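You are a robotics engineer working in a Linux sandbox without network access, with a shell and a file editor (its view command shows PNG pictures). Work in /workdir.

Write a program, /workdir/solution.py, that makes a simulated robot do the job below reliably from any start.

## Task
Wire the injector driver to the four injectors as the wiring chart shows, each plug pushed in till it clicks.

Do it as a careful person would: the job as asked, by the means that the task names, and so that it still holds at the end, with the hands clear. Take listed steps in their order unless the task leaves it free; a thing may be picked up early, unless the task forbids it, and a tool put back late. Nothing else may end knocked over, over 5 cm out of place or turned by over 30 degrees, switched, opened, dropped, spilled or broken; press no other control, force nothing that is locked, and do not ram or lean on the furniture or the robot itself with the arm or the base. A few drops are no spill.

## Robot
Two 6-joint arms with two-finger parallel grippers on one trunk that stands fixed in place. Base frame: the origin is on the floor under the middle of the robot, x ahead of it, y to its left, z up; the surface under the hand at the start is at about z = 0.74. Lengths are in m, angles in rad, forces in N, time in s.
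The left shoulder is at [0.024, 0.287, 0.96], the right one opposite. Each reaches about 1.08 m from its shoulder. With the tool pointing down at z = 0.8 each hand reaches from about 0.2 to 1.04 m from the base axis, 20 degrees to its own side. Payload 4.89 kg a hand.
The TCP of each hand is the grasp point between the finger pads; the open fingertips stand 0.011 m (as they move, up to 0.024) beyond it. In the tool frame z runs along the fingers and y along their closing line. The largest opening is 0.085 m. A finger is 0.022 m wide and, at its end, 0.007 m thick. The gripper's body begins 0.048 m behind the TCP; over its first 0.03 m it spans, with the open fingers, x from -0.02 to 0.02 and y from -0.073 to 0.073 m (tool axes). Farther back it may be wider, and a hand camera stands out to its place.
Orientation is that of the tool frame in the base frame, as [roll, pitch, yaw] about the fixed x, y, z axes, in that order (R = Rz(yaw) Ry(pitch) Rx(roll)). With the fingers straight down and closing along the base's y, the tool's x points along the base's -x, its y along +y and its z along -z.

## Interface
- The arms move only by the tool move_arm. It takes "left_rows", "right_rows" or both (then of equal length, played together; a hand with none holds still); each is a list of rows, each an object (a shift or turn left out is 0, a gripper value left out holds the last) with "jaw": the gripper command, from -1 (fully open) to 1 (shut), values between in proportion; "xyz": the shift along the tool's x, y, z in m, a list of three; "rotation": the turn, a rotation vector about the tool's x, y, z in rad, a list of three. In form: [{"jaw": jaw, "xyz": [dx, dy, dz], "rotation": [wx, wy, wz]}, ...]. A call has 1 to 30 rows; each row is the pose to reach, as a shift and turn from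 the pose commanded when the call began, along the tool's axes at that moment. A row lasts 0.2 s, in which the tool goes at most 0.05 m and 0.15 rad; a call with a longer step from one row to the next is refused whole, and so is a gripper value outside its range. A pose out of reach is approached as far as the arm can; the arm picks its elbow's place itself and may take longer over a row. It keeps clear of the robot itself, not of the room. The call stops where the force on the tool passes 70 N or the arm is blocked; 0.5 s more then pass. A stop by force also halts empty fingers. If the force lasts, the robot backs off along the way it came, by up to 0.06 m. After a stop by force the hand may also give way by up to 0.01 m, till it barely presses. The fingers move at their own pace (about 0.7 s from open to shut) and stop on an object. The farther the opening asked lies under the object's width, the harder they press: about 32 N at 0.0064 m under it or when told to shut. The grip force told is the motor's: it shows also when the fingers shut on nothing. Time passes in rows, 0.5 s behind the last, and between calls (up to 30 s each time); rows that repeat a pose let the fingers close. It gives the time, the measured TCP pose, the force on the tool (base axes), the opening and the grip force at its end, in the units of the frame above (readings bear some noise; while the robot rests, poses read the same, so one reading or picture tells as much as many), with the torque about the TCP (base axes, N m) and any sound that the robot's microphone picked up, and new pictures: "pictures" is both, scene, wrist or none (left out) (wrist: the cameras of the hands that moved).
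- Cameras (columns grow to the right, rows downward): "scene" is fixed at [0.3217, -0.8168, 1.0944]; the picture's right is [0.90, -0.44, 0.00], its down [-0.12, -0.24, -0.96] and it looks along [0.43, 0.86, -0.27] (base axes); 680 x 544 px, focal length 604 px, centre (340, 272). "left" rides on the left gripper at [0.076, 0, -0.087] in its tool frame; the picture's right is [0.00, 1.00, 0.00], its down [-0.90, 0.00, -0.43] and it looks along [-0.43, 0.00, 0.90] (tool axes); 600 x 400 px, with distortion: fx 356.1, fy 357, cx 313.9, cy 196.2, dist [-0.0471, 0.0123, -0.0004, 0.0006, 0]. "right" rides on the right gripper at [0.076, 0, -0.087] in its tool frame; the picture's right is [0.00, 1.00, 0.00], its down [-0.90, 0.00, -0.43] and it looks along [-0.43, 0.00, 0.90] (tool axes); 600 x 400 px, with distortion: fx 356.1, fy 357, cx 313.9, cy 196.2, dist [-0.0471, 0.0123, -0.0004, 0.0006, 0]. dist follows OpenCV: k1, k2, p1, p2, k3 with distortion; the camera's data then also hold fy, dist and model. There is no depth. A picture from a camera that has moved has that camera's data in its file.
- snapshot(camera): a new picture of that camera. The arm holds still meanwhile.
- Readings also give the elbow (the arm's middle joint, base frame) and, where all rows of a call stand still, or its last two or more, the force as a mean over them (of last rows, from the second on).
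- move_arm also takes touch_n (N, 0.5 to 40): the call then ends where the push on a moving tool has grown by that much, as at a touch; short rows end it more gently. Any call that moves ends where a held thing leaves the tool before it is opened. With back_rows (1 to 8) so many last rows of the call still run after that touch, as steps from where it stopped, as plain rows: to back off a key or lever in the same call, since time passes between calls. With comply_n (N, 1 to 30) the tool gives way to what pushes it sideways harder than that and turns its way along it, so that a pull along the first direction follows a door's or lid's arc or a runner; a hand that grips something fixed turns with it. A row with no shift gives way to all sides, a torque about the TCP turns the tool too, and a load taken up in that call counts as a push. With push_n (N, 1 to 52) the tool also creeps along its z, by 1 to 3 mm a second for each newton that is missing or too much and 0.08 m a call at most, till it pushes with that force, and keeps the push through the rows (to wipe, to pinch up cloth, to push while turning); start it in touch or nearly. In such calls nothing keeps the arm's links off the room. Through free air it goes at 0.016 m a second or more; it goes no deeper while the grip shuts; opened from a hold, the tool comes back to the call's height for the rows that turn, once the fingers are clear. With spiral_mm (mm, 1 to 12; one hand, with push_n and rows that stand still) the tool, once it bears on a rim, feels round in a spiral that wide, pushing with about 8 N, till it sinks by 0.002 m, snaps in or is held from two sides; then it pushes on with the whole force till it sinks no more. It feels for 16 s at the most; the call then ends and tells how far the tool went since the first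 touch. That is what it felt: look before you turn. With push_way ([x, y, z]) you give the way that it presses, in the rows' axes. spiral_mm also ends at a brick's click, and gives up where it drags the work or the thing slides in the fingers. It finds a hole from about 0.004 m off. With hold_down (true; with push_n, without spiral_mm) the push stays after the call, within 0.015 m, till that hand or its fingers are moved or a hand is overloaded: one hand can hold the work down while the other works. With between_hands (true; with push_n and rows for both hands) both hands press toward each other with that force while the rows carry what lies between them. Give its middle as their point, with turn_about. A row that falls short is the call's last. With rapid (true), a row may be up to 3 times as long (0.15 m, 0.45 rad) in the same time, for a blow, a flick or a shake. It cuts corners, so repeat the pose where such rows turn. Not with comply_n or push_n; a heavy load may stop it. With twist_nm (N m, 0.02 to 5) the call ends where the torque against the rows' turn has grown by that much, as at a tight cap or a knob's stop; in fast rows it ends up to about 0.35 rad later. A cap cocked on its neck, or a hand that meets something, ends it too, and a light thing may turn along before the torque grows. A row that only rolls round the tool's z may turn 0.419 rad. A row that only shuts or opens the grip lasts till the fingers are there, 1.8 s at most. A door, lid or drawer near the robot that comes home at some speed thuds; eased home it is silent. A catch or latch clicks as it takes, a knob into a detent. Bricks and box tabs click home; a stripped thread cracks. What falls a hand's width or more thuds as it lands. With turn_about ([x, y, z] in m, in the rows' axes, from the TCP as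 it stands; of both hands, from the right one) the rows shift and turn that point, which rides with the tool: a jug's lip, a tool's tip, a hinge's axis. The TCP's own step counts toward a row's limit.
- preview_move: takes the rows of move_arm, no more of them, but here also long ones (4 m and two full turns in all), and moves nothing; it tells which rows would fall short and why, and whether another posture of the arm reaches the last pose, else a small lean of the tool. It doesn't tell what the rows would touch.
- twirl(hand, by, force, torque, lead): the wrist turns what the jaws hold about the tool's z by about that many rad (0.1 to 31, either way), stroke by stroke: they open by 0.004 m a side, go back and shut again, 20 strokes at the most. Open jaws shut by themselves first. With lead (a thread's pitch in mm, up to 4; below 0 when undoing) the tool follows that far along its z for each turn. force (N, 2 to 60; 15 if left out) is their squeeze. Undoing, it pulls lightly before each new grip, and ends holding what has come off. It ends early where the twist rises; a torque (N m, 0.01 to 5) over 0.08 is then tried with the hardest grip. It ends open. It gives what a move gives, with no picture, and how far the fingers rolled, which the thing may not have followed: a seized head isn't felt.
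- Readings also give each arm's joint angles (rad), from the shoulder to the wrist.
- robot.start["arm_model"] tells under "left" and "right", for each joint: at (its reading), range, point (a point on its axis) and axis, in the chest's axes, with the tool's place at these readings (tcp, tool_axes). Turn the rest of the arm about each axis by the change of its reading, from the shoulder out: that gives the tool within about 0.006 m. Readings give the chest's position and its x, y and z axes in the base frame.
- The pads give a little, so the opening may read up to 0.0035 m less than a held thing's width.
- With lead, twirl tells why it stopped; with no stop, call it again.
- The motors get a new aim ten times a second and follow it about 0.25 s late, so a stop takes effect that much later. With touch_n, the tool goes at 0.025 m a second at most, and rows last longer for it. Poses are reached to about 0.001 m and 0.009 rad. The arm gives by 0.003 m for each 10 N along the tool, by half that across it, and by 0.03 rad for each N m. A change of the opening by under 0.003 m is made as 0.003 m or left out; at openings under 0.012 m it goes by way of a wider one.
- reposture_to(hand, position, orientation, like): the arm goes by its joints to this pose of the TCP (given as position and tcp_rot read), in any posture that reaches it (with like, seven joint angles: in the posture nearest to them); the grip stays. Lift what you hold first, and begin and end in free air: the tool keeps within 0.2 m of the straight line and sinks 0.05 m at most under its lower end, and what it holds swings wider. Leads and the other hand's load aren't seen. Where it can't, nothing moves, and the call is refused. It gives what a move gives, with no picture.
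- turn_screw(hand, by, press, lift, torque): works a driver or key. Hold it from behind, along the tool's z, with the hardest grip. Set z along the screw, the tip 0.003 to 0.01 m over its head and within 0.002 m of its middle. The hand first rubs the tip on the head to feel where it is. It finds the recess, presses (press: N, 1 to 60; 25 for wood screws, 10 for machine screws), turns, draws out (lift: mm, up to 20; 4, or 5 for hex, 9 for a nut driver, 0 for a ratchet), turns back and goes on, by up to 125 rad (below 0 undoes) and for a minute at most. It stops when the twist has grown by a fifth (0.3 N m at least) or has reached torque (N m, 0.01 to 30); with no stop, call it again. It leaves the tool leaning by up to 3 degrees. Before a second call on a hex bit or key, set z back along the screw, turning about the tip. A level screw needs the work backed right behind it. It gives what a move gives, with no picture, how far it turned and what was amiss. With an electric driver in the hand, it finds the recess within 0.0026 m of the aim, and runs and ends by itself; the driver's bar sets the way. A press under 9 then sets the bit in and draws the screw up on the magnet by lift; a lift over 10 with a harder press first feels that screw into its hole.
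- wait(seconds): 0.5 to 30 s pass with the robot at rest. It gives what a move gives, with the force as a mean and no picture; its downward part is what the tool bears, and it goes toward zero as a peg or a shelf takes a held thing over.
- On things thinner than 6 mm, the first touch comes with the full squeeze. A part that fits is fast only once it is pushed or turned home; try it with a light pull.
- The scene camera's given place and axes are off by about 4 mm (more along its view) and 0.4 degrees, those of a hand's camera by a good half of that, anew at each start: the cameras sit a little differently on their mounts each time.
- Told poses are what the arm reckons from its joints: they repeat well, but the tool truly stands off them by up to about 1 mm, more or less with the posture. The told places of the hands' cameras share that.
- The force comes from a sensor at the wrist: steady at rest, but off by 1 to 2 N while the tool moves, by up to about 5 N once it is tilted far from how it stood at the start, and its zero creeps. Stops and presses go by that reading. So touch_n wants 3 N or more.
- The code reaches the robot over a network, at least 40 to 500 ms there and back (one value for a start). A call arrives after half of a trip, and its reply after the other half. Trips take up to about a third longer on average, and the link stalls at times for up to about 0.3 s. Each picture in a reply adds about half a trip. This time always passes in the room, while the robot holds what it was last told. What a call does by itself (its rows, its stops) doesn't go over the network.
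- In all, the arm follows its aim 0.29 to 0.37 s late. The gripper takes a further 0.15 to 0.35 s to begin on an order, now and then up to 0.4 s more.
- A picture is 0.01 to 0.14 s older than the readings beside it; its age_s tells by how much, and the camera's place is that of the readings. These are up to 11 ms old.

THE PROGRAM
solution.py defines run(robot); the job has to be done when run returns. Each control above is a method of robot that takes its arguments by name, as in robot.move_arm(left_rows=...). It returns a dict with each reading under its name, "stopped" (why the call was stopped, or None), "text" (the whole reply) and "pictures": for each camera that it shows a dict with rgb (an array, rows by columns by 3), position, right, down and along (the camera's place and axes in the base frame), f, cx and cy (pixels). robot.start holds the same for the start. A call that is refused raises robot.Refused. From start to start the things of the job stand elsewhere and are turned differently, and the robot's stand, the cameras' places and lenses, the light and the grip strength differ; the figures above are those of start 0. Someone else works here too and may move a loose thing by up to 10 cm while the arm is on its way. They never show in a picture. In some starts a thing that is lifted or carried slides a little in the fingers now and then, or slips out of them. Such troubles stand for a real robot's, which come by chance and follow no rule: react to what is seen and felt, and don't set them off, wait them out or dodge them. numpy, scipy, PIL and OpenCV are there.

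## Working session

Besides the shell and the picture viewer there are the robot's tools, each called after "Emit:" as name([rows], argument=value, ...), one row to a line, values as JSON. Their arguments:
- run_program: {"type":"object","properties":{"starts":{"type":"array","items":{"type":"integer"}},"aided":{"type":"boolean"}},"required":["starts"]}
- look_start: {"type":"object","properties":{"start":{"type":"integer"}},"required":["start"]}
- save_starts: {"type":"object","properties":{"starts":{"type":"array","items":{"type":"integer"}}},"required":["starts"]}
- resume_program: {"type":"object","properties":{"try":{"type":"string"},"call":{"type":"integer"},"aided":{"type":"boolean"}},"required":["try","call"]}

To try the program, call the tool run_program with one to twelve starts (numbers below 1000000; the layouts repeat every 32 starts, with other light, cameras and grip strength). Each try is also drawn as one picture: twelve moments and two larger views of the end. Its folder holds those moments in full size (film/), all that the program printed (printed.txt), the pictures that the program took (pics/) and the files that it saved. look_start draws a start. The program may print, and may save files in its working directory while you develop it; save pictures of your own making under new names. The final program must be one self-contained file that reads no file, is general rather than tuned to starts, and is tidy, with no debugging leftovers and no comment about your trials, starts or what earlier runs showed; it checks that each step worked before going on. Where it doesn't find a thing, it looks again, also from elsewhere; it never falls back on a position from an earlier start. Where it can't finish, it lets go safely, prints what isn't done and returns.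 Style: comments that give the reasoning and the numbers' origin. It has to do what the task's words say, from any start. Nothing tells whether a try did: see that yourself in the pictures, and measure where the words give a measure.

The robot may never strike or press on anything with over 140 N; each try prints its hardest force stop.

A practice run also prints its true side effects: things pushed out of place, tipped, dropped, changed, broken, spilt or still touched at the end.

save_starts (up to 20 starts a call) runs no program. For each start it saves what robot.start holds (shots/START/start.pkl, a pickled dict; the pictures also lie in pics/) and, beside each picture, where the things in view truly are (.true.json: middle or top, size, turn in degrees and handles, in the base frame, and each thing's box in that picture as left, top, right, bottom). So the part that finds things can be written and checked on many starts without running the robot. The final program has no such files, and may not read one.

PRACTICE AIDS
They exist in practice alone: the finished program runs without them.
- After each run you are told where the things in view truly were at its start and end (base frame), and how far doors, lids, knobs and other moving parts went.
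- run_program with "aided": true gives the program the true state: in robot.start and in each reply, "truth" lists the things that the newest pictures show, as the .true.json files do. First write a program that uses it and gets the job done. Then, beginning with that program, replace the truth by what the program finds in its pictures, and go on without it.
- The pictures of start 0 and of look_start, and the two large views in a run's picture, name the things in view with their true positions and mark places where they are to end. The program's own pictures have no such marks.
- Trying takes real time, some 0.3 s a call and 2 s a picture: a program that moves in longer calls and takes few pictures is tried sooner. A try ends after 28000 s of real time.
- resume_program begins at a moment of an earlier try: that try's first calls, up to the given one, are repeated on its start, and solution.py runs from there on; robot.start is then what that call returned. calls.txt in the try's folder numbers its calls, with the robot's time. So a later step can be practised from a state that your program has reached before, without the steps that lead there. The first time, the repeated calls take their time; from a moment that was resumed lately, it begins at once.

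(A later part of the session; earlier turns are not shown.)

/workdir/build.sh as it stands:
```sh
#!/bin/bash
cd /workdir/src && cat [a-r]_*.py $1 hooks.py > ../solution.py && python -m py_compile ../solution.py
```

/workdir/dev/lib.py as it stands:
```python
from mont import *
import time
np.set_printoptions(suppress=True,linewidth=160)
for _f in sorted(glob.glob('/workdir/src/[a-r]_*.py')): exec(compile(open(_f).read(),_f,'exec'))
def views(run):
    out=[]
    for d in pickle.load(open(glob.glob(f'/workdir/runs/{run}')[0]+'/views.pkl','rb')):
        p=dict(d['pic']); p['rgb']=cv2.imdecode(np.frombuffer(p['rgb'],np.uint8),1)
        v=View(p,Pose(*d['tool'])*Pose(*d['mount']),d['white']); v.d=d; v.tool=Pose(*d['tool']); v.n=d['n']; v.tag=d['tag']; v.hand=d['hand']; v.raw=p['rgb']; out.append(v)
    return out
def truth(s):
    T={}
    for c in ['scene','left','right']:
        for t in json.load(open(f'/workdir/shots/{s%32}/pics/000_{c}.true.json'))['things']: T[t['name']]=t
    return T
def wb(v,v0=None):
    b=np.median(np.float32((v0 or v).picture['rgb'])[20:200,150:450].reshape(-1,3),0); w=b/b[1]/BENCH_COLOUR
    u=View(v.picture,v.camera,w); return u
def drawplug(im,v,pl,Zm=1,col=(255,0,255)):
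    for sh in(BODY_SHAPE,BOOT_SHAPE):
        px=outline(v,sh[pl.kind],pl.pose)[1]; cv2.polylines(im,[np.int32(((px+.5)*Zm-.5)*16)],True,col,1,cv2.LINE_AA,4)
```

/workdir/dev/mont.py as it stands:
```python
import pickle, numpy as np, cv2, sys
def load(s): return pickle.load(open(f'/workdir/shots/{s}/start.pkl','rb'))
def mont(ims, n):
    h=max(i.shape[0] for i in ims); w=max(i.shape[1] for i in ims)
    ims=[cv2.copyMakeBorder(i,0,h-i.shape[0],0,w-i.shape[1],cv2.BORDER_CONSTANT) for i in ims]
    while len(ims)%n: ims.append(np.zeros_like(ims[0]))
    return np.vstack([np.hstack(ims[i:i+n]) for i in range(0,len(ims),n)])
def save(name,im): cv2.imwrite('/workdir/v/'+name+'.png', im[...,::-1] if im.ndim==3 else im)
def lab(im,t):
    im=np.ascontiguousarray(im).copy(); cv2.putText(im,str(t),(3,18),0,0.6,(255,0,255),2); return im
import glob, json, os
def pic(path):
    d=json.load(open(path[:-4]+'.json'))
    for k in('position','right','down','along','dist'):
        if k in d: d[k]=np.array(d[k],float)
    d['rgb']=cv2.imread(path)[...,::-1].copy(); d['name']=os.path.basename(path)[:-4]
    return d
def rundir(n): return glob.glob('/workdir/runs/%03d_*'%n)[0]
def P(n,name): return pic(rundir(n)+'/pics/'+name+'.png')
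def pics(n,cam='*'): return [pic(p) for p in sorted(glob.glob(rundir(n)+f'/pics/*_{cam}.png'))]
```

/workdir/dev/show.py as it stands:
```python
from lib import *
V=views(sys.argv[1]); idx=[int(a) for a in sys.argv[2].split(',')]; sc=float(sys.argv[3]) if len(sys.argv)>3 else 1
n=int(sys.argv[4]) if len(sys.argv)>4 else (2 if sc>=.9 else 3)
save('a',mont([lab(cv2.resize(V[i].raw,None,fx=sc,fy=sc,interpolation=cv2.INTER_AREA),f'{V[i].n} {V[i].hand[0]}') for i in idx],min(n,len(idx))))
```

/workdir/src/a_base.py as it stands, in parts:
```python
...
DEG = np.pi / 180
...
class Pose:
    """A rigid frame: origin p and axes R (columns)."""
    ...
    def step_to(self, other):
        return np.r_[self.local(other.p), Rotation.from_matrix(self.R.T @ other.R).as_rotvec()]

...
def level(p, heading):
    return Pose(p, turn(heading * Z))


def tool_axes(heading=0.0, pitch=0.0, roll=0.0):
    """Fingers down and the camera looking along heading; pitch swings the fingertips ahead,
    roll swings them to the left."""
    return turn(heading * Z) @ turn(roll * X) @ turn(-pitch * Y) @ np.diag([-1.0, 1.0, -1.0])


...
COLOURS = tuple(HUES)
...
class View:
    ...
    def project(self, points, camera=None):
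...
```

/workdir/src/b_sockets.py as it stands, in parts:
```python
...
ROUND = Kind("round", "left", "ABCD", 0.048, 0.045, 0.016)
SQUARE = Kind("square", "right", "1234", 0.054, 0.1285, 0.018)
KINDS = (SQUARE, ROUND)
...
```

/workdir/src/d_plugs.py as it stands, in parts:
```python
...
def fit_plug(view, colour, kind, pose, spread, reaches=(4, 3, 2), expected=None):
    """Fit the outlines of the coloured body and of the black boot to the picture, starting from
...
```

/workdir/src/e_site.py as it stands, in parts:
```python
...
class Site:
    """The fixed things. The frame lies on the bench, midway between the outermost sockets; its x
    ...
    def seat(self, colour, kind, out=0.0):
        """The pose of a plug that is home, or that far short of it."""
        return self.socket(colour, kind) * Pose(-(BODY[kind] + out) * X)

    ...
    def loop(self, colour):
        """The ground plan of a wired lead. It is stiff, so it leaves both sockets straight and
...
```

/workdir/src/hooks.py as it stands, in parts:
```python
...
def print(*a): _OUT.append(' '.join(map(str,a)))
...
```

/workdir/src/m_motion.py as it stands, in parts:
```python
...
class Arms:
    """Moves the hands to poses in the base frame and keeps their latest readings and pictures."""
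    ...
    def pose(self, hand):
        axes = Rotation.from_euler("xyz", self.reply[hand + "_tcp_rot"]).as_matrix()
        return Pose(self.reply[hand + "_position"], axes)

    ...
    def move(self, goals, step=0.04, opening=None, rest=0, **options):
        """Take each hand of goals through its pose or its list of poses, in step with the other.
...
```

```bash
cd /workdir && cat runs/008_start7/log.txt | sed -n '/held green square/,$p' | grep -v 'view\|look_from' | cut -c1-220; echo; grep '!!\|held\|socket\|over' runs/008_start9/log.txt | cut -c1-330; cd dev; python show.py 008_start9 -- 2>/dev/null; python show.py 008_start9 -6,-5,-4,-3,-2,-1 0.7
```

```text
  held green square 0.7 [  0.6  -0.1  -1.    6.2 -29.5  -5.7] True
  socket 0.97 [ 0.  -0.3 -0.6]
  #34 t48 bring | r [836.9 -240.9 887.4] e[-0.2 0.3 0.2] a5 F[-1.2 -0.1 0.0] w18.0
  #35 t50 bring | r [842.7 -240.9 886.5] e[-1.4 0.3 -0.7] a6 F[-5.2 -0.2 -2.8] w18.0
  in [-6.5  0.2 -0.7 -2.5  3.5  4.2] []
  #36 t51 bring | r [844.7 -241.2 886.7] e[-2.4 -0.0 -0.5] a8 F[-8.6 -0.9 -1.3] w18.0
  in [-4.5 -0.1 -0.5 -2.5  7.5  2.2] []
  #37 t53 bring | r [845.4 -240.9 886.5] e[-3.7 0.3 -0.7] a12 F[-11.8 -1.4 -0.7] w18.0
  in [-3.9  0.2 -0.7 -4.5 10.5  2.3] []
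  #38 t54 bring | r [848.7 -241.1 886.3] e[-2.4 0.1 -0.9] a9 F[-11.3 -1.5 -1.3] w18.0
  in [-0.5  0.  -0.9 -2.5  8.5  2.2] []
  #39 t56 bring | r [850.0 -241.0 886.4] e[-3.1 0.2 -0.8] a8 F[-9.7 -0.8 -1.2] w18.0 !! heard: snap
  in [ 0.8  0.1 -0.8 -2.5  7.5  2.2] ['heard: snap']
  #40 t57 bring | r [849.8 -241.1 886.2] e[0.7 0.1 -1.0] a6 F[2.3 0.8 -3.4] w18.0
  in [ 0.8  0.  -1.  -2.4 -3.5  4.2] ['heard: snap']
  #41 t59 bring | r [849.8 -241.1 886.2] e[1.7 0.1 -1.0] a6 F[3.0 0.9 -3.6] w18.0
  in [ 0.8  0.  -1.  -2.4 -3.5  4.2] ['heard: snap']
  #42 t60 bring | r [849.7 -241.1 886.1] e[2.6 0.1 -1.1] a8 F[7.9 1.4 -4.1] w18.0
  in [ 0.7  0.1 -1.1 -0.4 -6.5  4.1] ['heard: snap']
  #43 t62 insert | r [849.7 -241.1 886.0] e[2.6 0.1 -1.2] a8 F[-0.7 0.3 -0.6] w29.6
  #45 t64 insert | r [843.1 -241.2 917.7] e[0.0 -0.0 0.5] a4 F[-0.2 0.5 -0.6] w29.6
  #46 t65 insert | r [807.4 -299.1 1004.2] e[-0.5 0.5 0.7] a2 F[0.1 0.0 -0.5] w29.6
  #47 t68 bring | l [817.4 106.6 803.4] e[-0.2 0.4 0.3] a3 F[0.5 0.0 0.1] w15.6
  #48 t69 bring | l [826.9 106.2 803.3] e[-0.7 -0.0 0.2] a5 F[0.5 -0.3 -0.7] w15.6
  held green round 0.57 [ 0.1 -0.1 -0.1 -0.8 47.8 -1. ] False
  socket 0.97 [-0.  -0.2 -0. ]
  #50 t71 bring | l [833.9 106.5 803.3] e[-0.7 0.2 0.3] a2 F[0.4 -0.3 -0.6] w15.6
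  #51 t73 bring | l [839.9 105.9 801.8] e[-1.7 -0.5 -1.2] a4 F[-3.6 -0.4 -1.0] w15.6
  in [-6.8 -0.4 -1.2  0.8  3.8  1.8] []
  #52 t74 bring | l [842.1 105.9 801.6] e[-2.5 -0.5 -1.4] a6 F[-6.7 -0.2 0.0] w15.6
  in [-4.6 -0.4 -1.4  0.8  5.8  1.8] []
  #53 t76 bring | l [842.8 106.0 801.8] e[-3.8 -0.4 -1.2] a9 F[-10.2 0.2 0.7] w15.6
  in [-4.  -0.3 -1.2  2.8  8.9  1.8] []
  #54 t77 bring | l [844.1 106.0 802.0] e[-4.5 -0.4 -1.0] a13 F[-14.2 1.1 0.8] w15.6
  in [-2.8 -0.3 -1.   2.8 12.9  1.8] []
  #55 t78 bring | l [847.5 106.0 801.9] e[-3.1 -0.4 -1.1] a10 F[-10.0 -0.3 -0.6] w15.6 !! heard: snap
  in [ 0.7 -0.3 -1.1  0.8  9.8  1.8] ['heard: snap']
  #56 t80 bring | l [847.4 106.1 801.7] e[0.8 -0.3 -1.3] a2 F[1.8 -2.9 -2.9] w15.6
  in [ 0.7 -0.3 -1.3 -1.4  0.8 -0.3] ['heard: snap']
  #57 t82 bring | l [847.3 106.1 801.6] e[1.7 -0.3 -1.4] a5 F[6.6 -3.4 -3.3] w15.6
  in [ 0.7 -0.3 -1.4 -1.2 -5.2 -0.3] ['heard: snap']
  #58 t83 bring | l [847.2 106.1 801.6] e[2.6 -0.3 -1.4] a6 F[8.4 -2.6 -3.4] w15.6
  in [ 0.6 -0.3 -1.4 -1.2 -5.2  1.7] ['heard: snap']
  #59 t85 insert | l [847.2 106.1 801.6] e[2.6 -0.3 -1.4] a6 F[-0.4 -0.6 -0.4] w28.4
  #61 t86 insert | l [839.9 106.4 832.7] e[-0.7 0.1 -0.3] a3 F[-0.1 -0.7 -0.4] w28.4
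  #62 t89 insert | l [807.4 260.8 1003.6] e[-0.0 0.4 0.1] a3 F[0.2 -0.2 0.1] w28.4
green done
  over {('blue', 'yellow'): 4}
  #69 t99 reach | r [735.8 -189.6 825.8] e[0.3 0.0 0.1] a3 F[-0.1 0.2 -0.2] w29.2 | l [773.8 317.4 826.1] e[-0.6 -0.1 0.3] a2 F[0.5 0.3 0.0] w26.8
  hover red square 0.96 [ 1.1 -1.5 -0.5 -1.9 -7.4  4.5]
  hover red round 0.95 [ 0.   0.2 -0.5  0.3 72.8  5.4]
  #72 t101 reach | r [733.8 -190.2 796.1] e[-0.0 0.3 0.4] a5 F[0.8 -0.2 -0.5] w29.2 | l [773.7 317.7 795.7] e[-0.5 0.2 -0.1] a6 F[-0.1 0.0 -0.3] w26.8
  #73 t103 reach | r [733.7 -190.2 767.6] e[-0.1 0.3 1.9] a5 F[-0.3 -1.0 3.4] w29.2 | l [774.2 317.7 765.8] e[-0.0 0.2 -0.0] a6 F[0.7 0.0 -0.1] w26.8
  #74 t105 take | r [732.9 -189.9 768.1] e[-0.9 0.6 2.4] a7 F[-3.0 -0.3 6.3] w18.4 | l [773.7 317.8 766.1] e[-0.5 0.3 0.3] a2 F[1.0 0.2 0.2] w15.6
  #75 t106 bring | r [733.7 -185.5 818.2] e[0.5 0.4 0.1] a4 F[-0.8 -0.3 0.6] w18.4 | l [772.9 313.7 816.2] e[-0.5 -0.1 0.1] a0 F[0.8 0.4 -0.7] w15.6
  #76 t109 bring | r [605.4 -266.0 841.1] e[0.5 0.2 0.5] a7 F[0.3 -0.3 -0.3] w18.4 | l [604.3 227.7 839.1] e[-0.2 0.2 0.4] a2 F[0.4 -0.3 -0.5] w15.6
  #77 t111 bring | r [604.8 -266.1 981.0] e[-0.1 0.1 0.4] a4 F[-1.0 0.2 -1.2] w18.4 | l [603.9 227.9 979.4] e[-0.6 0.4 0.7] a2 F[-0.1 0.0 -0.3] w15.6
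  #78 t114 bring | r [790.5 -78.9 981.1] e[-0.7 0.5 0.5] a5 F[0.0 -0.5 0.4] w18.0 | l [791.3 260.8 958.8] e[-0.4 0.2 0.1] a4 F[0.0 0.3 -0.6] w16.0
  #79 t116 bring | r [818.1 -78.9 889.3] e[-0.4 0.5 0.2] a6 F[0.0 -0.8 0.2] w18.0
  #80 t117 bring | r [827.9 -79.5 889.5] e[-0.6 -0.1 0.4] a3 F[-0.2 -0.1 0.0] w18.0
  held red square 0.82 [  1.5   0.   -1.4   1.9 -67.6  -7.9] True
  socket 0.98 [-0.  -0.  -0.3]
  #82 t119 bring | r [836.9 -79.0 891.1] e[0.4 0.4 0.3] a6 F[-0.5 -0.1 -0.2] w18.0
  #83 t121 bring | r [841.0 -78.6 891.1] e[-2.5 0.8 0.3] a7 F[-7.0 -0.7 0.2] w18.0
  in [-7.6  0.8  0.3 -2.   5.4  3. ] []
  #84 t122 bring | r [841.1 -78.5 891.2] e[-5.4 0.9 0.4] a13 F[-15.6 -1.6 2.0] w18.0
  in [-7.7  0.8  0.4 -4.1 12.4  2.2] []
  #85 t124 bring | r [841.2 -78.5 891.3] e[-7.3 0.9 0.5] a17 F[-23.7 -2.2 3.8] w18.0
  in [-7.7  0.9  0.5 -0.1 16.4 -2.1] []
  #86 t125 bring | r [841.4 -78.4 891.3] e[-9.1 1.0 0.5] a24 F[-29.9 -3.9 5.3] w18.0
  in [-7.6  0.9  0.5 -2.1 23.4 -3. ] []
  #87 t127 bring | r [841.5 -78.3 891.4] e[-11.0 1.1 0.6] a29 F[-36.8 -4.0 5.8] w18.0
  in [-7.6  1.   0.6 -2.2 28.4 -3. ] []
  #88 t128 bring | r [841.5 -78.3 891.5] e[-13.0 1.1 0.7] a34 F[-41.6 -4.8 5.9] w18.0
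  in [-7.7  1.   0.6 -4.2 33.4 -2.8] []
  #89 t131 bring | r [854.3 -78.9 885.3] e[-2.2 0.5 -5.5] a12 F[-50.2 -4.1 -3.4] w18.0
  in [ 5.5  0.5 -5.5 -0.1 12.4 -1.1] []
  #90 t133 bring | r [854.4 -78.9 885.1] e[-4.1 0.5 -5.7] a13 F[-59.3 -6.5 -2.8] w18.0
  in [ 5.6  0.4 -5.7 -4.  11.4 -4.8] []
  #91 t135 bring | r [854.0 -79.1 884.8] e[5.5 0.3 -6.0] a14 F[-23.3 -0.9 -6.6] w18.0
  in [  5.8   0.3  -5.9   1.1 -13.6   3.8] []
  #92 t136 bring | r [854.0 -79.2 884.8] e[6.5 0.2 -6.0] a14 F[-22.6 -0.8 -6.7] w18.0
  in [  5.8   0.2  -5.9   1.1 -13.6   1.8] []
  #93 t138 bring | r [854.0 -79.2 884.8] e[7.5 0.2 -6.0] a17 F[-17.9 0.2 -7.3] w18.0
  in [  5.9   0.3  -5.9   2.3 -16.5   2.7] []
SETBACK no click

  over {('red', 'blue'): 4, ('blue', 'green'): 3}
  hover red square 0.93 [ 0.5 -1.2 -0.7 -1.9  1.5 -2.3]
  hover red round 0.88 [ 2.   1.6 -0.5 -0.  47.5  1.3]
  #33 [view 15 right sight_held]
  held red square 0.69 [ 0.5 -0.2 -0.5 11.4 -1.4 -6.6] True
  socket 0.98 [-0.  -0.1  0.4]
  #39 t70 bring | r [849.1 -178.7 887.8] e[-2.3 -0.0 -1.3] a9 F[-10.4 -0.2 -2.6] w18.1 !! heard: snap
  #49 [view 17 left sight_held]
  held red round 0.68 [ 1.  -0.2 -0.4 -1.7 29.7 -3.2] False
  socket 0.96 [-0.  -0.2 -0.2]
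  #51 t91 bring | l [838.6 103.0 804.4] e[-3.9 -0.2 -0.1] a9 F[-0.2 -0.3 -0.2] w16.0 !! stopped in row 5 (left hand): the force on the tool changed by as much as was asked; the commanded pose now lies on the row's line, as far along as th
  #55 t98 bring | l [849.1 103.0 803.0] e[-2.4 -0.2 -1.5] a12 F[-9.3 0.9 -0.5] w16.0 !! heard: snap
  over {('blue', 'green'): 3}
  hover blue square 0.93 [ 0.5 -1.2  0.9 -7.2  3.6  0.8]
  hover blue round 0.71 [  0.8   1.3   0.6   0.3 -20.2  28.5]
  #81 [view 25 right sight_held]
  held blue square 0.67 [ 0.7 -0.2 -1.4 11.4 -8.4 -9.6] True
  socket 0.98 [ 0.  -0.2 -0. ]
  #86 t154 bring | r [847.2 -232.8 886.1] e[-1.6 -0.1 -0.9] a6 F[-12.4 -1.4 -0.4] w18.1 !! heard: snap
  #96 [view 27 left sight_held]
  held blue round 0.55 [ 0.4 -0.2  0.4 -1.2 -7.1 -7.3] False
  socket 0.91 [-0.   0.   0.1]
  #102 t182 bring | l [849.8 -41.0 802.6] e[-3.3 -0.1 -0.8] a12 F[-11.4 0.6 -0.1] w15.6 !! heard: snap
  #109 t194 insert | l [842.1 -39.8 894.1] e[34.2 -200.7 -109.7] a140 F[0.0 -0.1 -0.2] w28.3 !! left hand out of reach, approached as far as the arm can: row 2 (row 2: joint 3 at its end (1 is at the shoulder); short by 0.013 m and 0.0 rad)
  over {}
  #116 t206 reach | r [811.8 -295.8 836.0] e[0.1 0.5 10.0] a30 F[-12.2 -0.6 17.4] w28.3 | l [700.1 200.7 830.2] e[-0.4 -0.4 4.0] a9 F[1.7 -0.2 -1.1] w26.8 !! stops so far: 1, the hardest at 70 N stopped in row 19 (right hand): the force on the tool passed its limit at 70 N (the readings are from after the stop); the commanded po
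  hover green square 0.91 [ -0.1  -0.9  -0.3   2.  -12.7 -10.9]
  hover green round 0.87 [ 1.1  0.9  0.1 -0.4 31.3  2.5]
  #119 t208 reach | r [811.0 -295.4 829.6] e[0.1 1.0 33.6] a58 F[-10.9 -0.3 1.7] w27.9 | l [699.5 201.2 813.5] e[0.1 -0.8 17.3] a8 F[0.3 -0.1 -0.5] w26.8 !! stops so far: 2, the hardest at 70 N stopped in row 1 (right hand): the force on the tool passed its limit at 70 N (the readings are from after the stop); the commanded pose
  #120 t210 reach | r [811.0 -295.6 828.6] e[0.1 0.8 62.6] a60 F[-5.7 0.1 1.2] w28.3 | l [699.2 201.4 810.8] e[-0.2 -0.6 44.6] a8 F[-0.1 0.1 -0.5] w26.8 !! stops so far: 2, the hardest at 70 N stopped in row 1 (right hand): the force on the tool changed by as much as was asked; the commanded pose now lies on the row's line, as f
```

View /workdir/v/a.png

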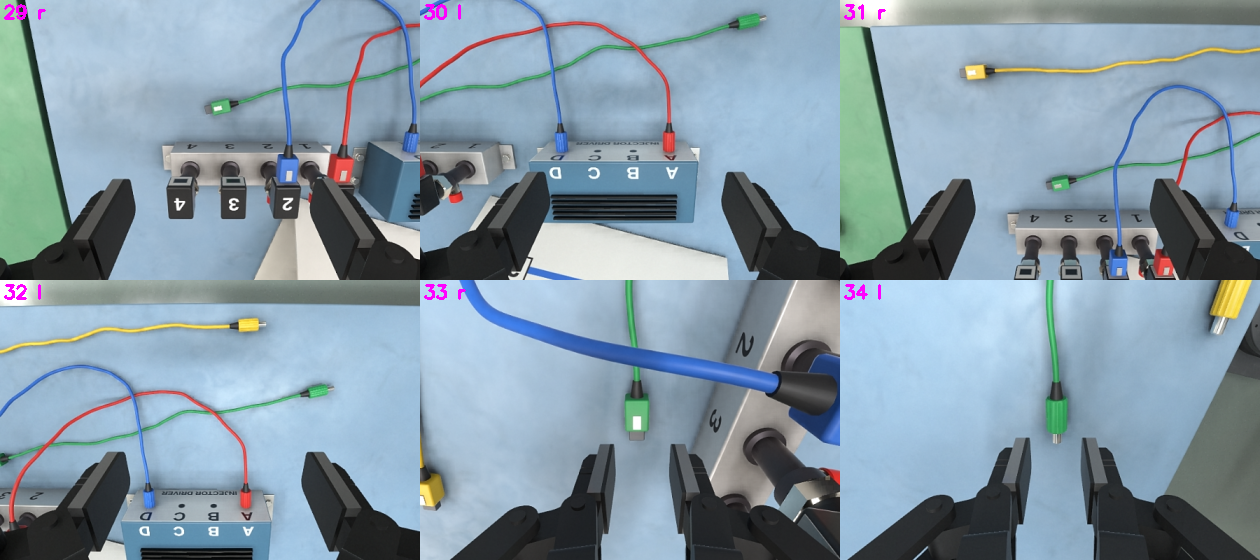

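```bash
cd /workdir/dev && cat > t7.py <<'E'
from lib import *
import re
ims=[]
def rows_of(run):
    log=open(f'/workdir/runs/{run}/log.txt').read()
    r={m[0]:level(eval(m[1]),float(m[2])) for m in re.findall(r'ROW (\w+) (\[.*\]) (\S+)',log)}
    site=Site({k:r[k.name] for k in KINDS}); site.wiring={c:{ROUND:i,SQUARE:j} for c,i,j in zip(COLOURS,range(4),(0,2,3,1))}; return site
for run,L in(('008_start7',[(15,'green'),(16,'green'),(17,'green'),(18,'green'),(25,'red')]),('008_start9',[(17,'red'),(25,'blue'),(26,'blue'),(27,'blue'),(28,'blue')])):
    V=views(run); site=rows_of(run)
    for i,c in L:
        v=V[i]; k=ROUND if v.hand=='left' else SQUARE
        seated=v.tag.endswith('insert')
        p0=site.seat(c,k) if seated else v.tool*Pose([-0.003,0,0.0185],tool_axes().T)
        pl=fit_plug(v,c,k,p0,np.array([0.003,0.001,0.003,0.01,0.08,0.01]),(10,5,3,2))
        print(run,i,c,k.name,seated,round(pl.quality,2),(p0.step_to(pl.pose)*1e3).round(1))
        im=cv2.resize(np.uint8(255*(v.raw/255.)**.6),None,fx=3,fy=3,interpolation=cv2.INTER_CUBIC); drawplug(im,v,pl,3)
        u=np.int32(v.project(pl.pose.p)*3); ims.append(im[u[1]-220:u[1]+260,u[0]-140:u[0]+140])
save('a',mont(ims,5))
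E
python t7.py; cat ../runs/008_start9/calls.txt | sed -n '50,52p;108,110p' | cut -c1-400
```

```text
008_start7 15 green square False 0.72 [  0.9  -0.1  -0.2   5.5 -32.9  -4.5]
008_start7 16 green square True 0.95 [-0.1  0.1 -0.2 -2.5  9.2 -0.8]
008_start7 17 green round False 0.56 [ 0.5 -0.1  0.3 -0.9 45.8 -1.1]
008_start7 18 green round True 0.88 [-0.3 -0.2 -0.3 -0.1  9.   3.8]
008_start7 25 red square False 0.72 [  2.7   0.   -4.1   2.2 -82.   -4.5]
008_start9 17 red round False 0.63 [ 1.6 -0.3 -1.1 -1.5 19.7 -0.8]
008_start9 25 blue square False 0.65 [  3.2  -0.1  -1.5   7.8 -37.6  -2.1]
008_start9 26 blue square True 0.9 [ 0.7  0.1 -1.4 -1.8 -9.   2.8]
008_start9 27 blue round False 0.56 [-0.  -0.2  0.9 -1.3 -5.7 -8.3]
008_start9 28 blue round True 0.92 [-0.4  0.1 -0.1 -0.5 24.3  6.6]
50 88.6 s move_arm
51 90.6 s move_arm
52 92.9 s move_arm
108 192.2 s move_arm
109 193.6 s move_arm
110 195.7 s move_arm
```

View /workdir/v/a.png

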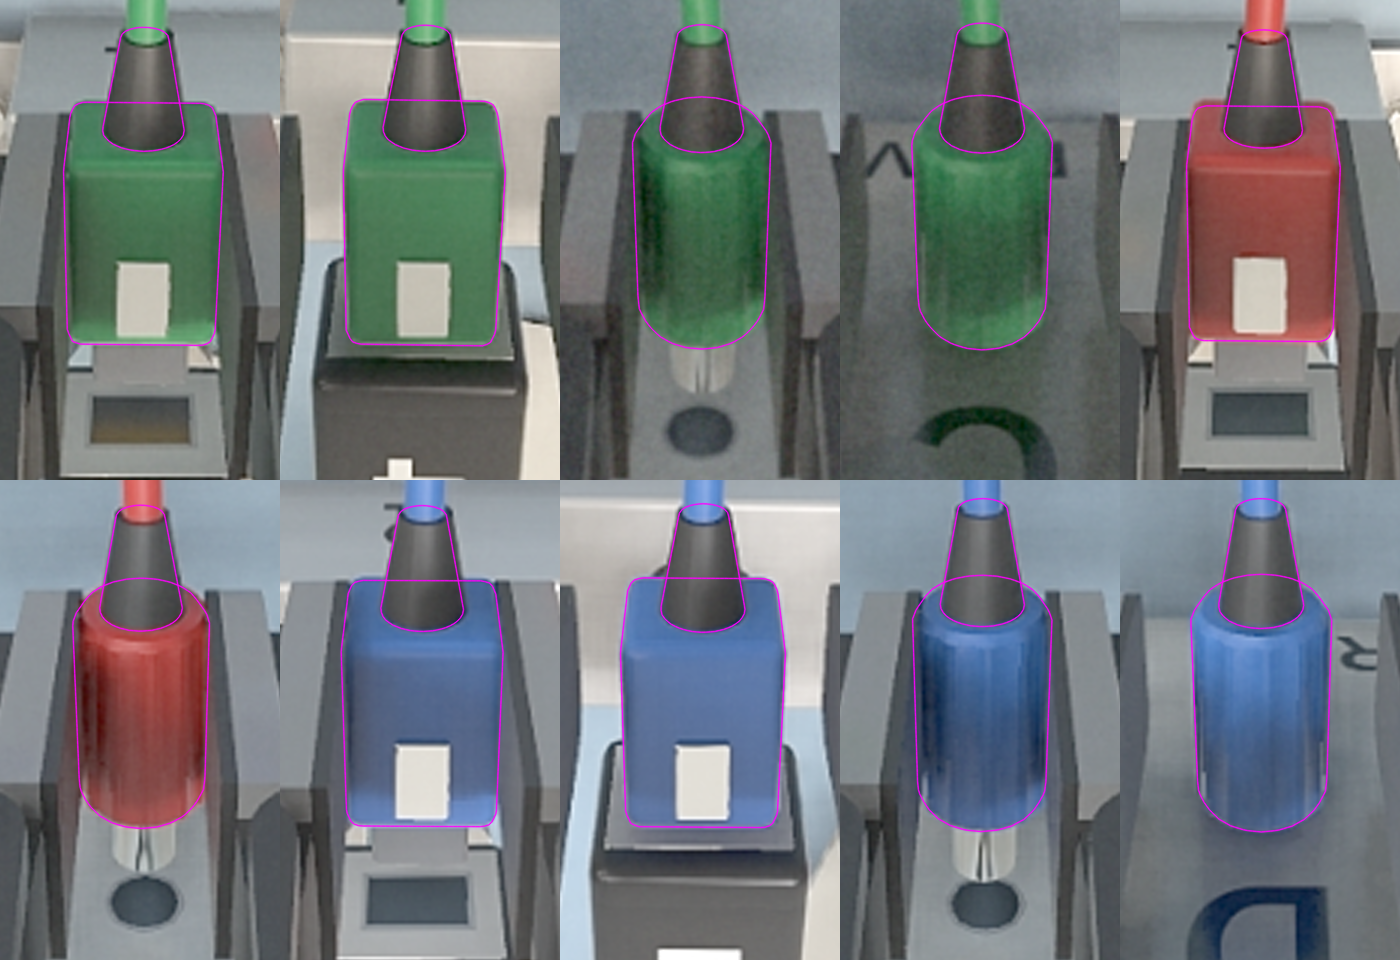

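```bash
cd /workdir/dev && cat >> lib.py <<'E'
import re
def site_of(run):
    log=open(glob.glob(f'/workdir/runs/{run}')[0]+'/log.txt').read()
    r={m[0]:level(eval(m[1]),float(m[2])) for m in re.findall(r'ROW (\w+) (\[.*\]) (\S+)',log)}
    site=Site({k:r[k.name] for k in KINDS}); site.wiring={c:{ROUND:i,SQUARE:j} for c,i,j in zip(COLOURS,range(4),(0,2,3,1))}; return site
E
cat > t8.py <<'E'
from lib import *
ims=[]
for run,L,cs in(('008_start7',[21,22],['green']),('008_start9',[31,32],['red','blue'])):
    V=views(run); site=site_of(run)
    for i in L:
        v=V[i]; im=v.raw.copy()
        for c in cs:
            l=site.loop(c); t=np.linspace(0,1,len(l)); z=0.868+(0.785-0.868)*t*t*(3-2*t)-0.04*np.sin(np.pi*t)**2
            cv2.polylines(im,[np.int32(v.project(np.c_[l,z]))],False,(255,0,255),1)
        ims.append(im)
save('a',mont(ims,2))
E
python t8.py
cat > ../src/t_prev.py <<'E'
def run(robot):
    arms=Arms(robot)
    def rows(h,ps): return [{"xyz":s[:3].tolist(),"rotation":s[3:].tolist()} for s in (arms.aim[h].step_to(p) for p in ps)]
    for pitch in (0,10,20,30):
        r=robot.preview_move(left_rows=rows('left',[Pose([0.8,-0.05,0.9],tool_axes(0,pitch*DEG)),Pose([0.875,-0.09,0.83],tool_axes(0,pitch*DEG))]))
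        print('  ',pitch,{k:v for k,v in r.items() if k!='pictures'})
    r=robot.preview_move(left_rows=rows('left',[arms.aim['right']]));print('  ',r)
    r=robot.preview_move(left_rows=rows('left',[Pose([0.7,0.1,0.85],tool_axes(175*DEG))]));print('  ',r)
    r=robot.preview_move(left_rows=rows('left',[Pose([0.7,0.1,0.85],tool_axes(-175*DEG))]));print('  ',r)
    arms.move({'left':Pose([0.9,0.0,1.05],tool_axes())}); print('  ',arms.reply['text'],arms.reply['stopped'])
    arms.move({'left':Pose([0.65,0.4,0.8],tool_axes())})
    arms.move({'left':Pose([0.65,0.4,0.74],tool_axes())},touch_n=8); print('  ',arms.reply['stopped'])
    arms.move({'left':Pose([0.65,0.4,0.95],tool_axes())})
    arms.move({'left':Pose([0.65,0.0,0.95],tool_axes()),'right':Pose([0.65,-0.12,0.95],tool_axes())}); print('  ',arms.reply['text'],arms.reply['stopped'])
E
../build.sh t_prev.py
```

```text
(no output)
```

View /workdir/v/a.png

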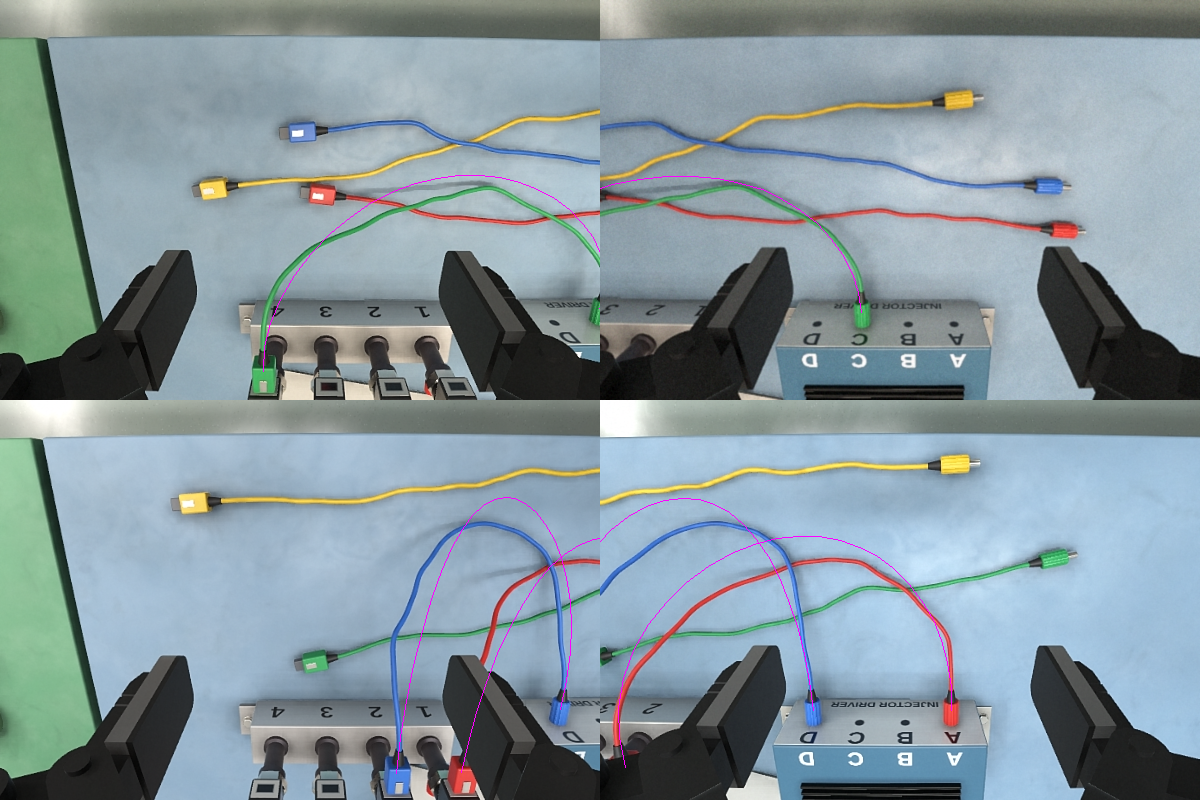

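Emit:
run_program(starts=[0], aided=true)

```text
start 0: the program ran to its end; ended at 15 s after 12 calls; force stops 0; side effects: none; picture: runs/009_start0/film.png
truly, at the start (base frame, m): red injector lead middle [0.679, 0.026, 0.744]; red round plug middle [0.598, 0.265, 0.748], turned 12.0 degrees; red square plug middle [0.715, -0.212, 0.748], turned 164.0 degrees; yellow injector lead middle [0.595, -0.088, 0.743]; yellow round plug middle [0.603, 0.17, 0.748], turned -2.0 degrees; yellow square plug middle [0.586, -0.344, 0.748], turned 178.0 degrees; green injector lead middle [0.786, -0.007, 0.743]; green round plug middle [0.784, 0.251, 0.748], turned 0.0 degrees; green square plug middle [0.787, -0.264, 0.748], turned -180.0 degrees; blue injector lead middle [0.672, 0.023, 0.743]; blue round plug middle [0.7, 0.279, 0.748], turned -7.0 degrees; blue square plug middle [0.639, -0.232, 0.748], turned 173.0 degrees
truly, at the end (base frame, m): red injector lead middle [0.679, 0.026, 0.744]; red round plug middle [0.598, 0.265, 0.748], turned 12.0 degrees; red square plug middle [0.715, -0.212, 0.748], turned 164.0 degrees; yellow injector lead middle [0.595, -0.088, 0.743]; yellow round plug middle [0.603, 0.17, 0.748], turned -2.0 degrees; yellow square plug middle [0.586, -0.344, 0.748], turned 178.0 degrees; green injector lead middle [0.786, -0.007, 0.743]; green round plug middle [0.784, 0.251, 0.748], turned 0.0 degrees; green square plug middle [0.787, -0.264, 0.748], turned -180.0 degrees; blue injector lead middle [0.672, 0.023, 0.743]; blue round plug middle [0.7, 0.279, 0.748], turned -7.0 degrees; blue square plug middle [0.639, -0.232, 0.748], turned 173.0 degrees; wiring chart middle [1.087, -0.083, 0.873], turned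 -79.0 degrees
 | cpu 0
```

```bash
cd /workdir; grep -v '^left_\|^right_\|^chest' runs/009_start0/log.txt | cut -c1-700
```

```text
   0 {'stopped': None, 'text': 'left hand would fall short: row 2 (row 2: joint 3 at its end (1 is at the shoulder); short by 0.062 m and 0.0 rad; no clear posture reaches the last pose from here; it does with the tool turned by [-0.367, -0.367, 0.0] rad about the base axes)', 'left hand would fall short': 'row 2 (row 2: joint 3 at its end (1 is at the shoulder); short by 0.062 m and 0.0 rad; no clear posture reaches the last pose from here; it does with the tool turned by [-0.367, -0.367, 0.0] rad about the base axes)', 'truth': [{'name': 'red injector lead', 'centre': [0.679, 0.026, 0.744], 'corners': [[0.721, -0.191, 0.748], [0.602, 0.243, 0.748], [0.602, 0.243, 0.748], [0.721, -0.191, 0.
   10 {'stopped': None, 'text': 'left hand would fall short: row 2 (row 2: joint 3 at its end (1 is at the shoulder); short by 0.007 m and 0.0 rad; no clear posture reaches the last pose from here; it does with the tool turned by [0.0, -0.524, 0.0] rad about the base axes)', 'left hand would fall short': 'row 2 (row 2: joint 3 at its end (1 is at the shoulder); short by 0.007 m and 0.0 rad; no clear posture reaches the last pose from here; it does with the tool turned by [0.0, -0.524, 0.0] rad about the base axes)', 'truth': [{'name': 'red injector lead', 'centre': [0.679, 0.026, 0.744], 'corners': [[0.721, -0.191, 0.748], [0.602, 0.243, 0.748], [0.602, 0.243, 0.748], [0.721, -0.191, 0.748]]
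   20 {'stopped': None, 'text': 'every row is in reach', 'every row is in reach': '', 'truth': [{'name': 'red injector lead', 'centre': [0.679, 0.026, 0.744], 'corners': [[0.721, -0.191, 0.748], [0.602, 0.243, 0.748], [0.602, 0.243, 0.748], [0.721, -0.191, 0.748]], 'top_z': 0.748}, {'name': 'red round plug', 'centre': [0.598, 0.265, 0.748], 'size': [0.016, 0.016, 0.049], 'yaw': 12.0, 'tilt': 90, 'foot_top_z': [0.74, 0.756]}, {'name': 'red square plug', 'centre': [0.715, -0.212, 0.748], 'size': [0.018, 0.016, 0.048], 'yaw': 164.0, 'tilt': 90, 'foot_top_z': [0.74, 0.756]}, {'name': 'yellow injector lead', 'centre': [0.595, -0.088, 0.743], 'corners': [[0.587, -0.322, 0.748], [0.602, 0.147, 0.74
   30 {'stopped': None, 'text': 'every row is in reach', 'every row is in reach': '', 'truth': [{'name': 'red injector lead', 'centre': [0.679, 0.026, 0.744], 'corners': [[0.721, -0.191, 0.748], [0.602, 0.243, 0.748], [0.602, 0.243, 0.748], [0.721, -0.191, 0.748]], 'top_z': 0.748}, {'name': 'red round plug', 'centre': [0.598, 0.265, 0.748], 'size': [0.016, 0.016, 0.049], 'yaw': 12.0, 'tilt': 90, 'foot_top_z': [0.74, 0.756]}, {'name': 'red square plug', 'centre': [0.715, -0.212, 0.748], 'size': [0.018, 0.016, 0.048], 'yaw': 164.0, 'tilt': 90, 'foot_top_z': [0.74, 0.756]}, {'name': 'yellow injector lead', 'centre': [0.595, -0.088, 0.743], 'corners': [[0.587, -0.322, 0.748], [0.602, 0.147, 0.74
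   {'stopped': None, 'text': 'left hand would fall short: row 1 (row 1: the arm would meet the other arm; short by 0.083 m and 0.0 rad; no clear posture reaches the last pose from here; it does with the tool turned by [-0.524, 0.0, 0.0] rad about the base axes)', 'left hand would fall short': 'row 1 (row 1: the arm would meet the other arm; short by 0.083 m and 0.0 rad; no clear posture reaches the last pose from here; it does with the tool turned by [-0.524, 0.0, 0.0] rad about the base axes)', 'truth': [{'name': 'red injector lead', 'centre': [0.679, 0.026, 0.744], 'corners': [[0.721, -0.191, 0.748], [0.602, 0.243, 0.748], [0.602, 0.243, 0.748], [0.721, -0.191, 0.748]], 'top_z': 0.748}, {'
   {'stopped': None, 'text': 'left hand would fall short: row 1 (row 1: joint 6 at its end (1 is at the shoulder); short by 0.025 m and 0.262 rad; another posture of the arm reaches the last pose)', 'left hand would fall short': 'row 1 (row 1: joint 6 at its end (1 is at the shoulder); short by 0.025 m and 0.262 rad; another posture of the arm reaches the last pose)', 'truth': [{'name': 'red injector lead', 'centre': [0.679, 0.026, 0.744], 'corners': [[0.721, -0.191, 0.748], [0.602, 0.243, 0.748], [0.602, 0.243, 0.748], [0.721, -0.191, 0.748]], 'top_z': 0.748}, {'name': 'red round plug', 'centre': [0.598, 0.265, 0.748], 'size': [0.016, 0.016, 0.049], 'yaw': 12.0, 'tilt': 90, 'foot_top_z': [0
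   {'stopped': None, 'text': 'every row is in reach', 'every row is in reach': '', 'truth': [{'name': 'red injector lead', 'centre': [0.679, 0.026, 0.744], 'corners': [[0.721, -0.191, 0.748], [0.602, 0.243, 0.748], [0.602, 0.243, 0.748], [0.721, -0.191, 0.748]], 'top_z': 0.748}, {'name': 'red round plug', 'centre': [0.598, 0.265, 0.748], 'size': [0.016, 0.016, 0.049], 'yaw': 12.0, 'tilt': 90, 'foot_top_z': [0.74, 0.756]}, {'name': 'red square plug', 'centre': [0.715, -0.212, 0.748], 'size': [0.018, 0.016, 0.048], 'yaw': 164.0, 'tilt': 90, 'foot_top_z': [0.74, 0.756]}, {'name': 'yellow injector lead', 'centre': [0.595, -0.088, 0.743], 'corners': [[0.587, -0.322, 0.748], [0.602, 0.147, 0.748],
  #1 t4  | l [822.6 32.9 1056.2] e[-77.4 32.9 6.2] a3 F[0.0 -0.2 -0.5] w85.2 !! left hand out of reach, approached as far as the arm can: row 8 (row 8: joint 3 at its end (1 is at the shoulder); short by 0.006 m and 0.0 rad)
   clock: 3.6
left hand out of reach, approached as far as the arm can: row 8 (row 8: joint 3 at its end (1 is at the shoulder); short by 0.006 m and 0.0 rad)
left joints allow a turn about the tool's z of: [3.316, -2.618]
  #2 t7  | l [649.5 399.8 800.2] e[-0.5 -0.2 0.2] a5 F[0.9 0.0 -0.2] w85.2
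  #3 t10  | l [649.7 399.4 750.8] e[-0.3 -0.6 10.8] a3 F[1.0 -0.6 1.0] w85.2 !! stopped in row 2 (left hand): the force on the tool changed by as much as was asked; the commanded pose now lies on the row's line, as far along as th
   stopped in row 2 (left hand): the force on the tool changed by as much as was asked; the commanded pose now lies on the row's line, as far along as the tool got
  #4 t12  | l [650.0 399.9 949.9] e[0.0 -0.1 -0.1] a2 F[0.2 -0.4 -0.8] w85.2
  #5 t15  | l [654.2 11.1 948.5] e[4.2 11.1 -1.5] a22 F[7.5 36.7 -3.8] w79.6 | r [649.2 -130.1 950.2] e[-0.8 -10.1 0.2] a30 F[-8.1 -36.4 2.8] w80.0
   clock: 14.9
left joints allow a turn about the tool's z of: [3.491, -2.618]
right joints allow a turn about the tool's z of: [2.793, -3.316]
```

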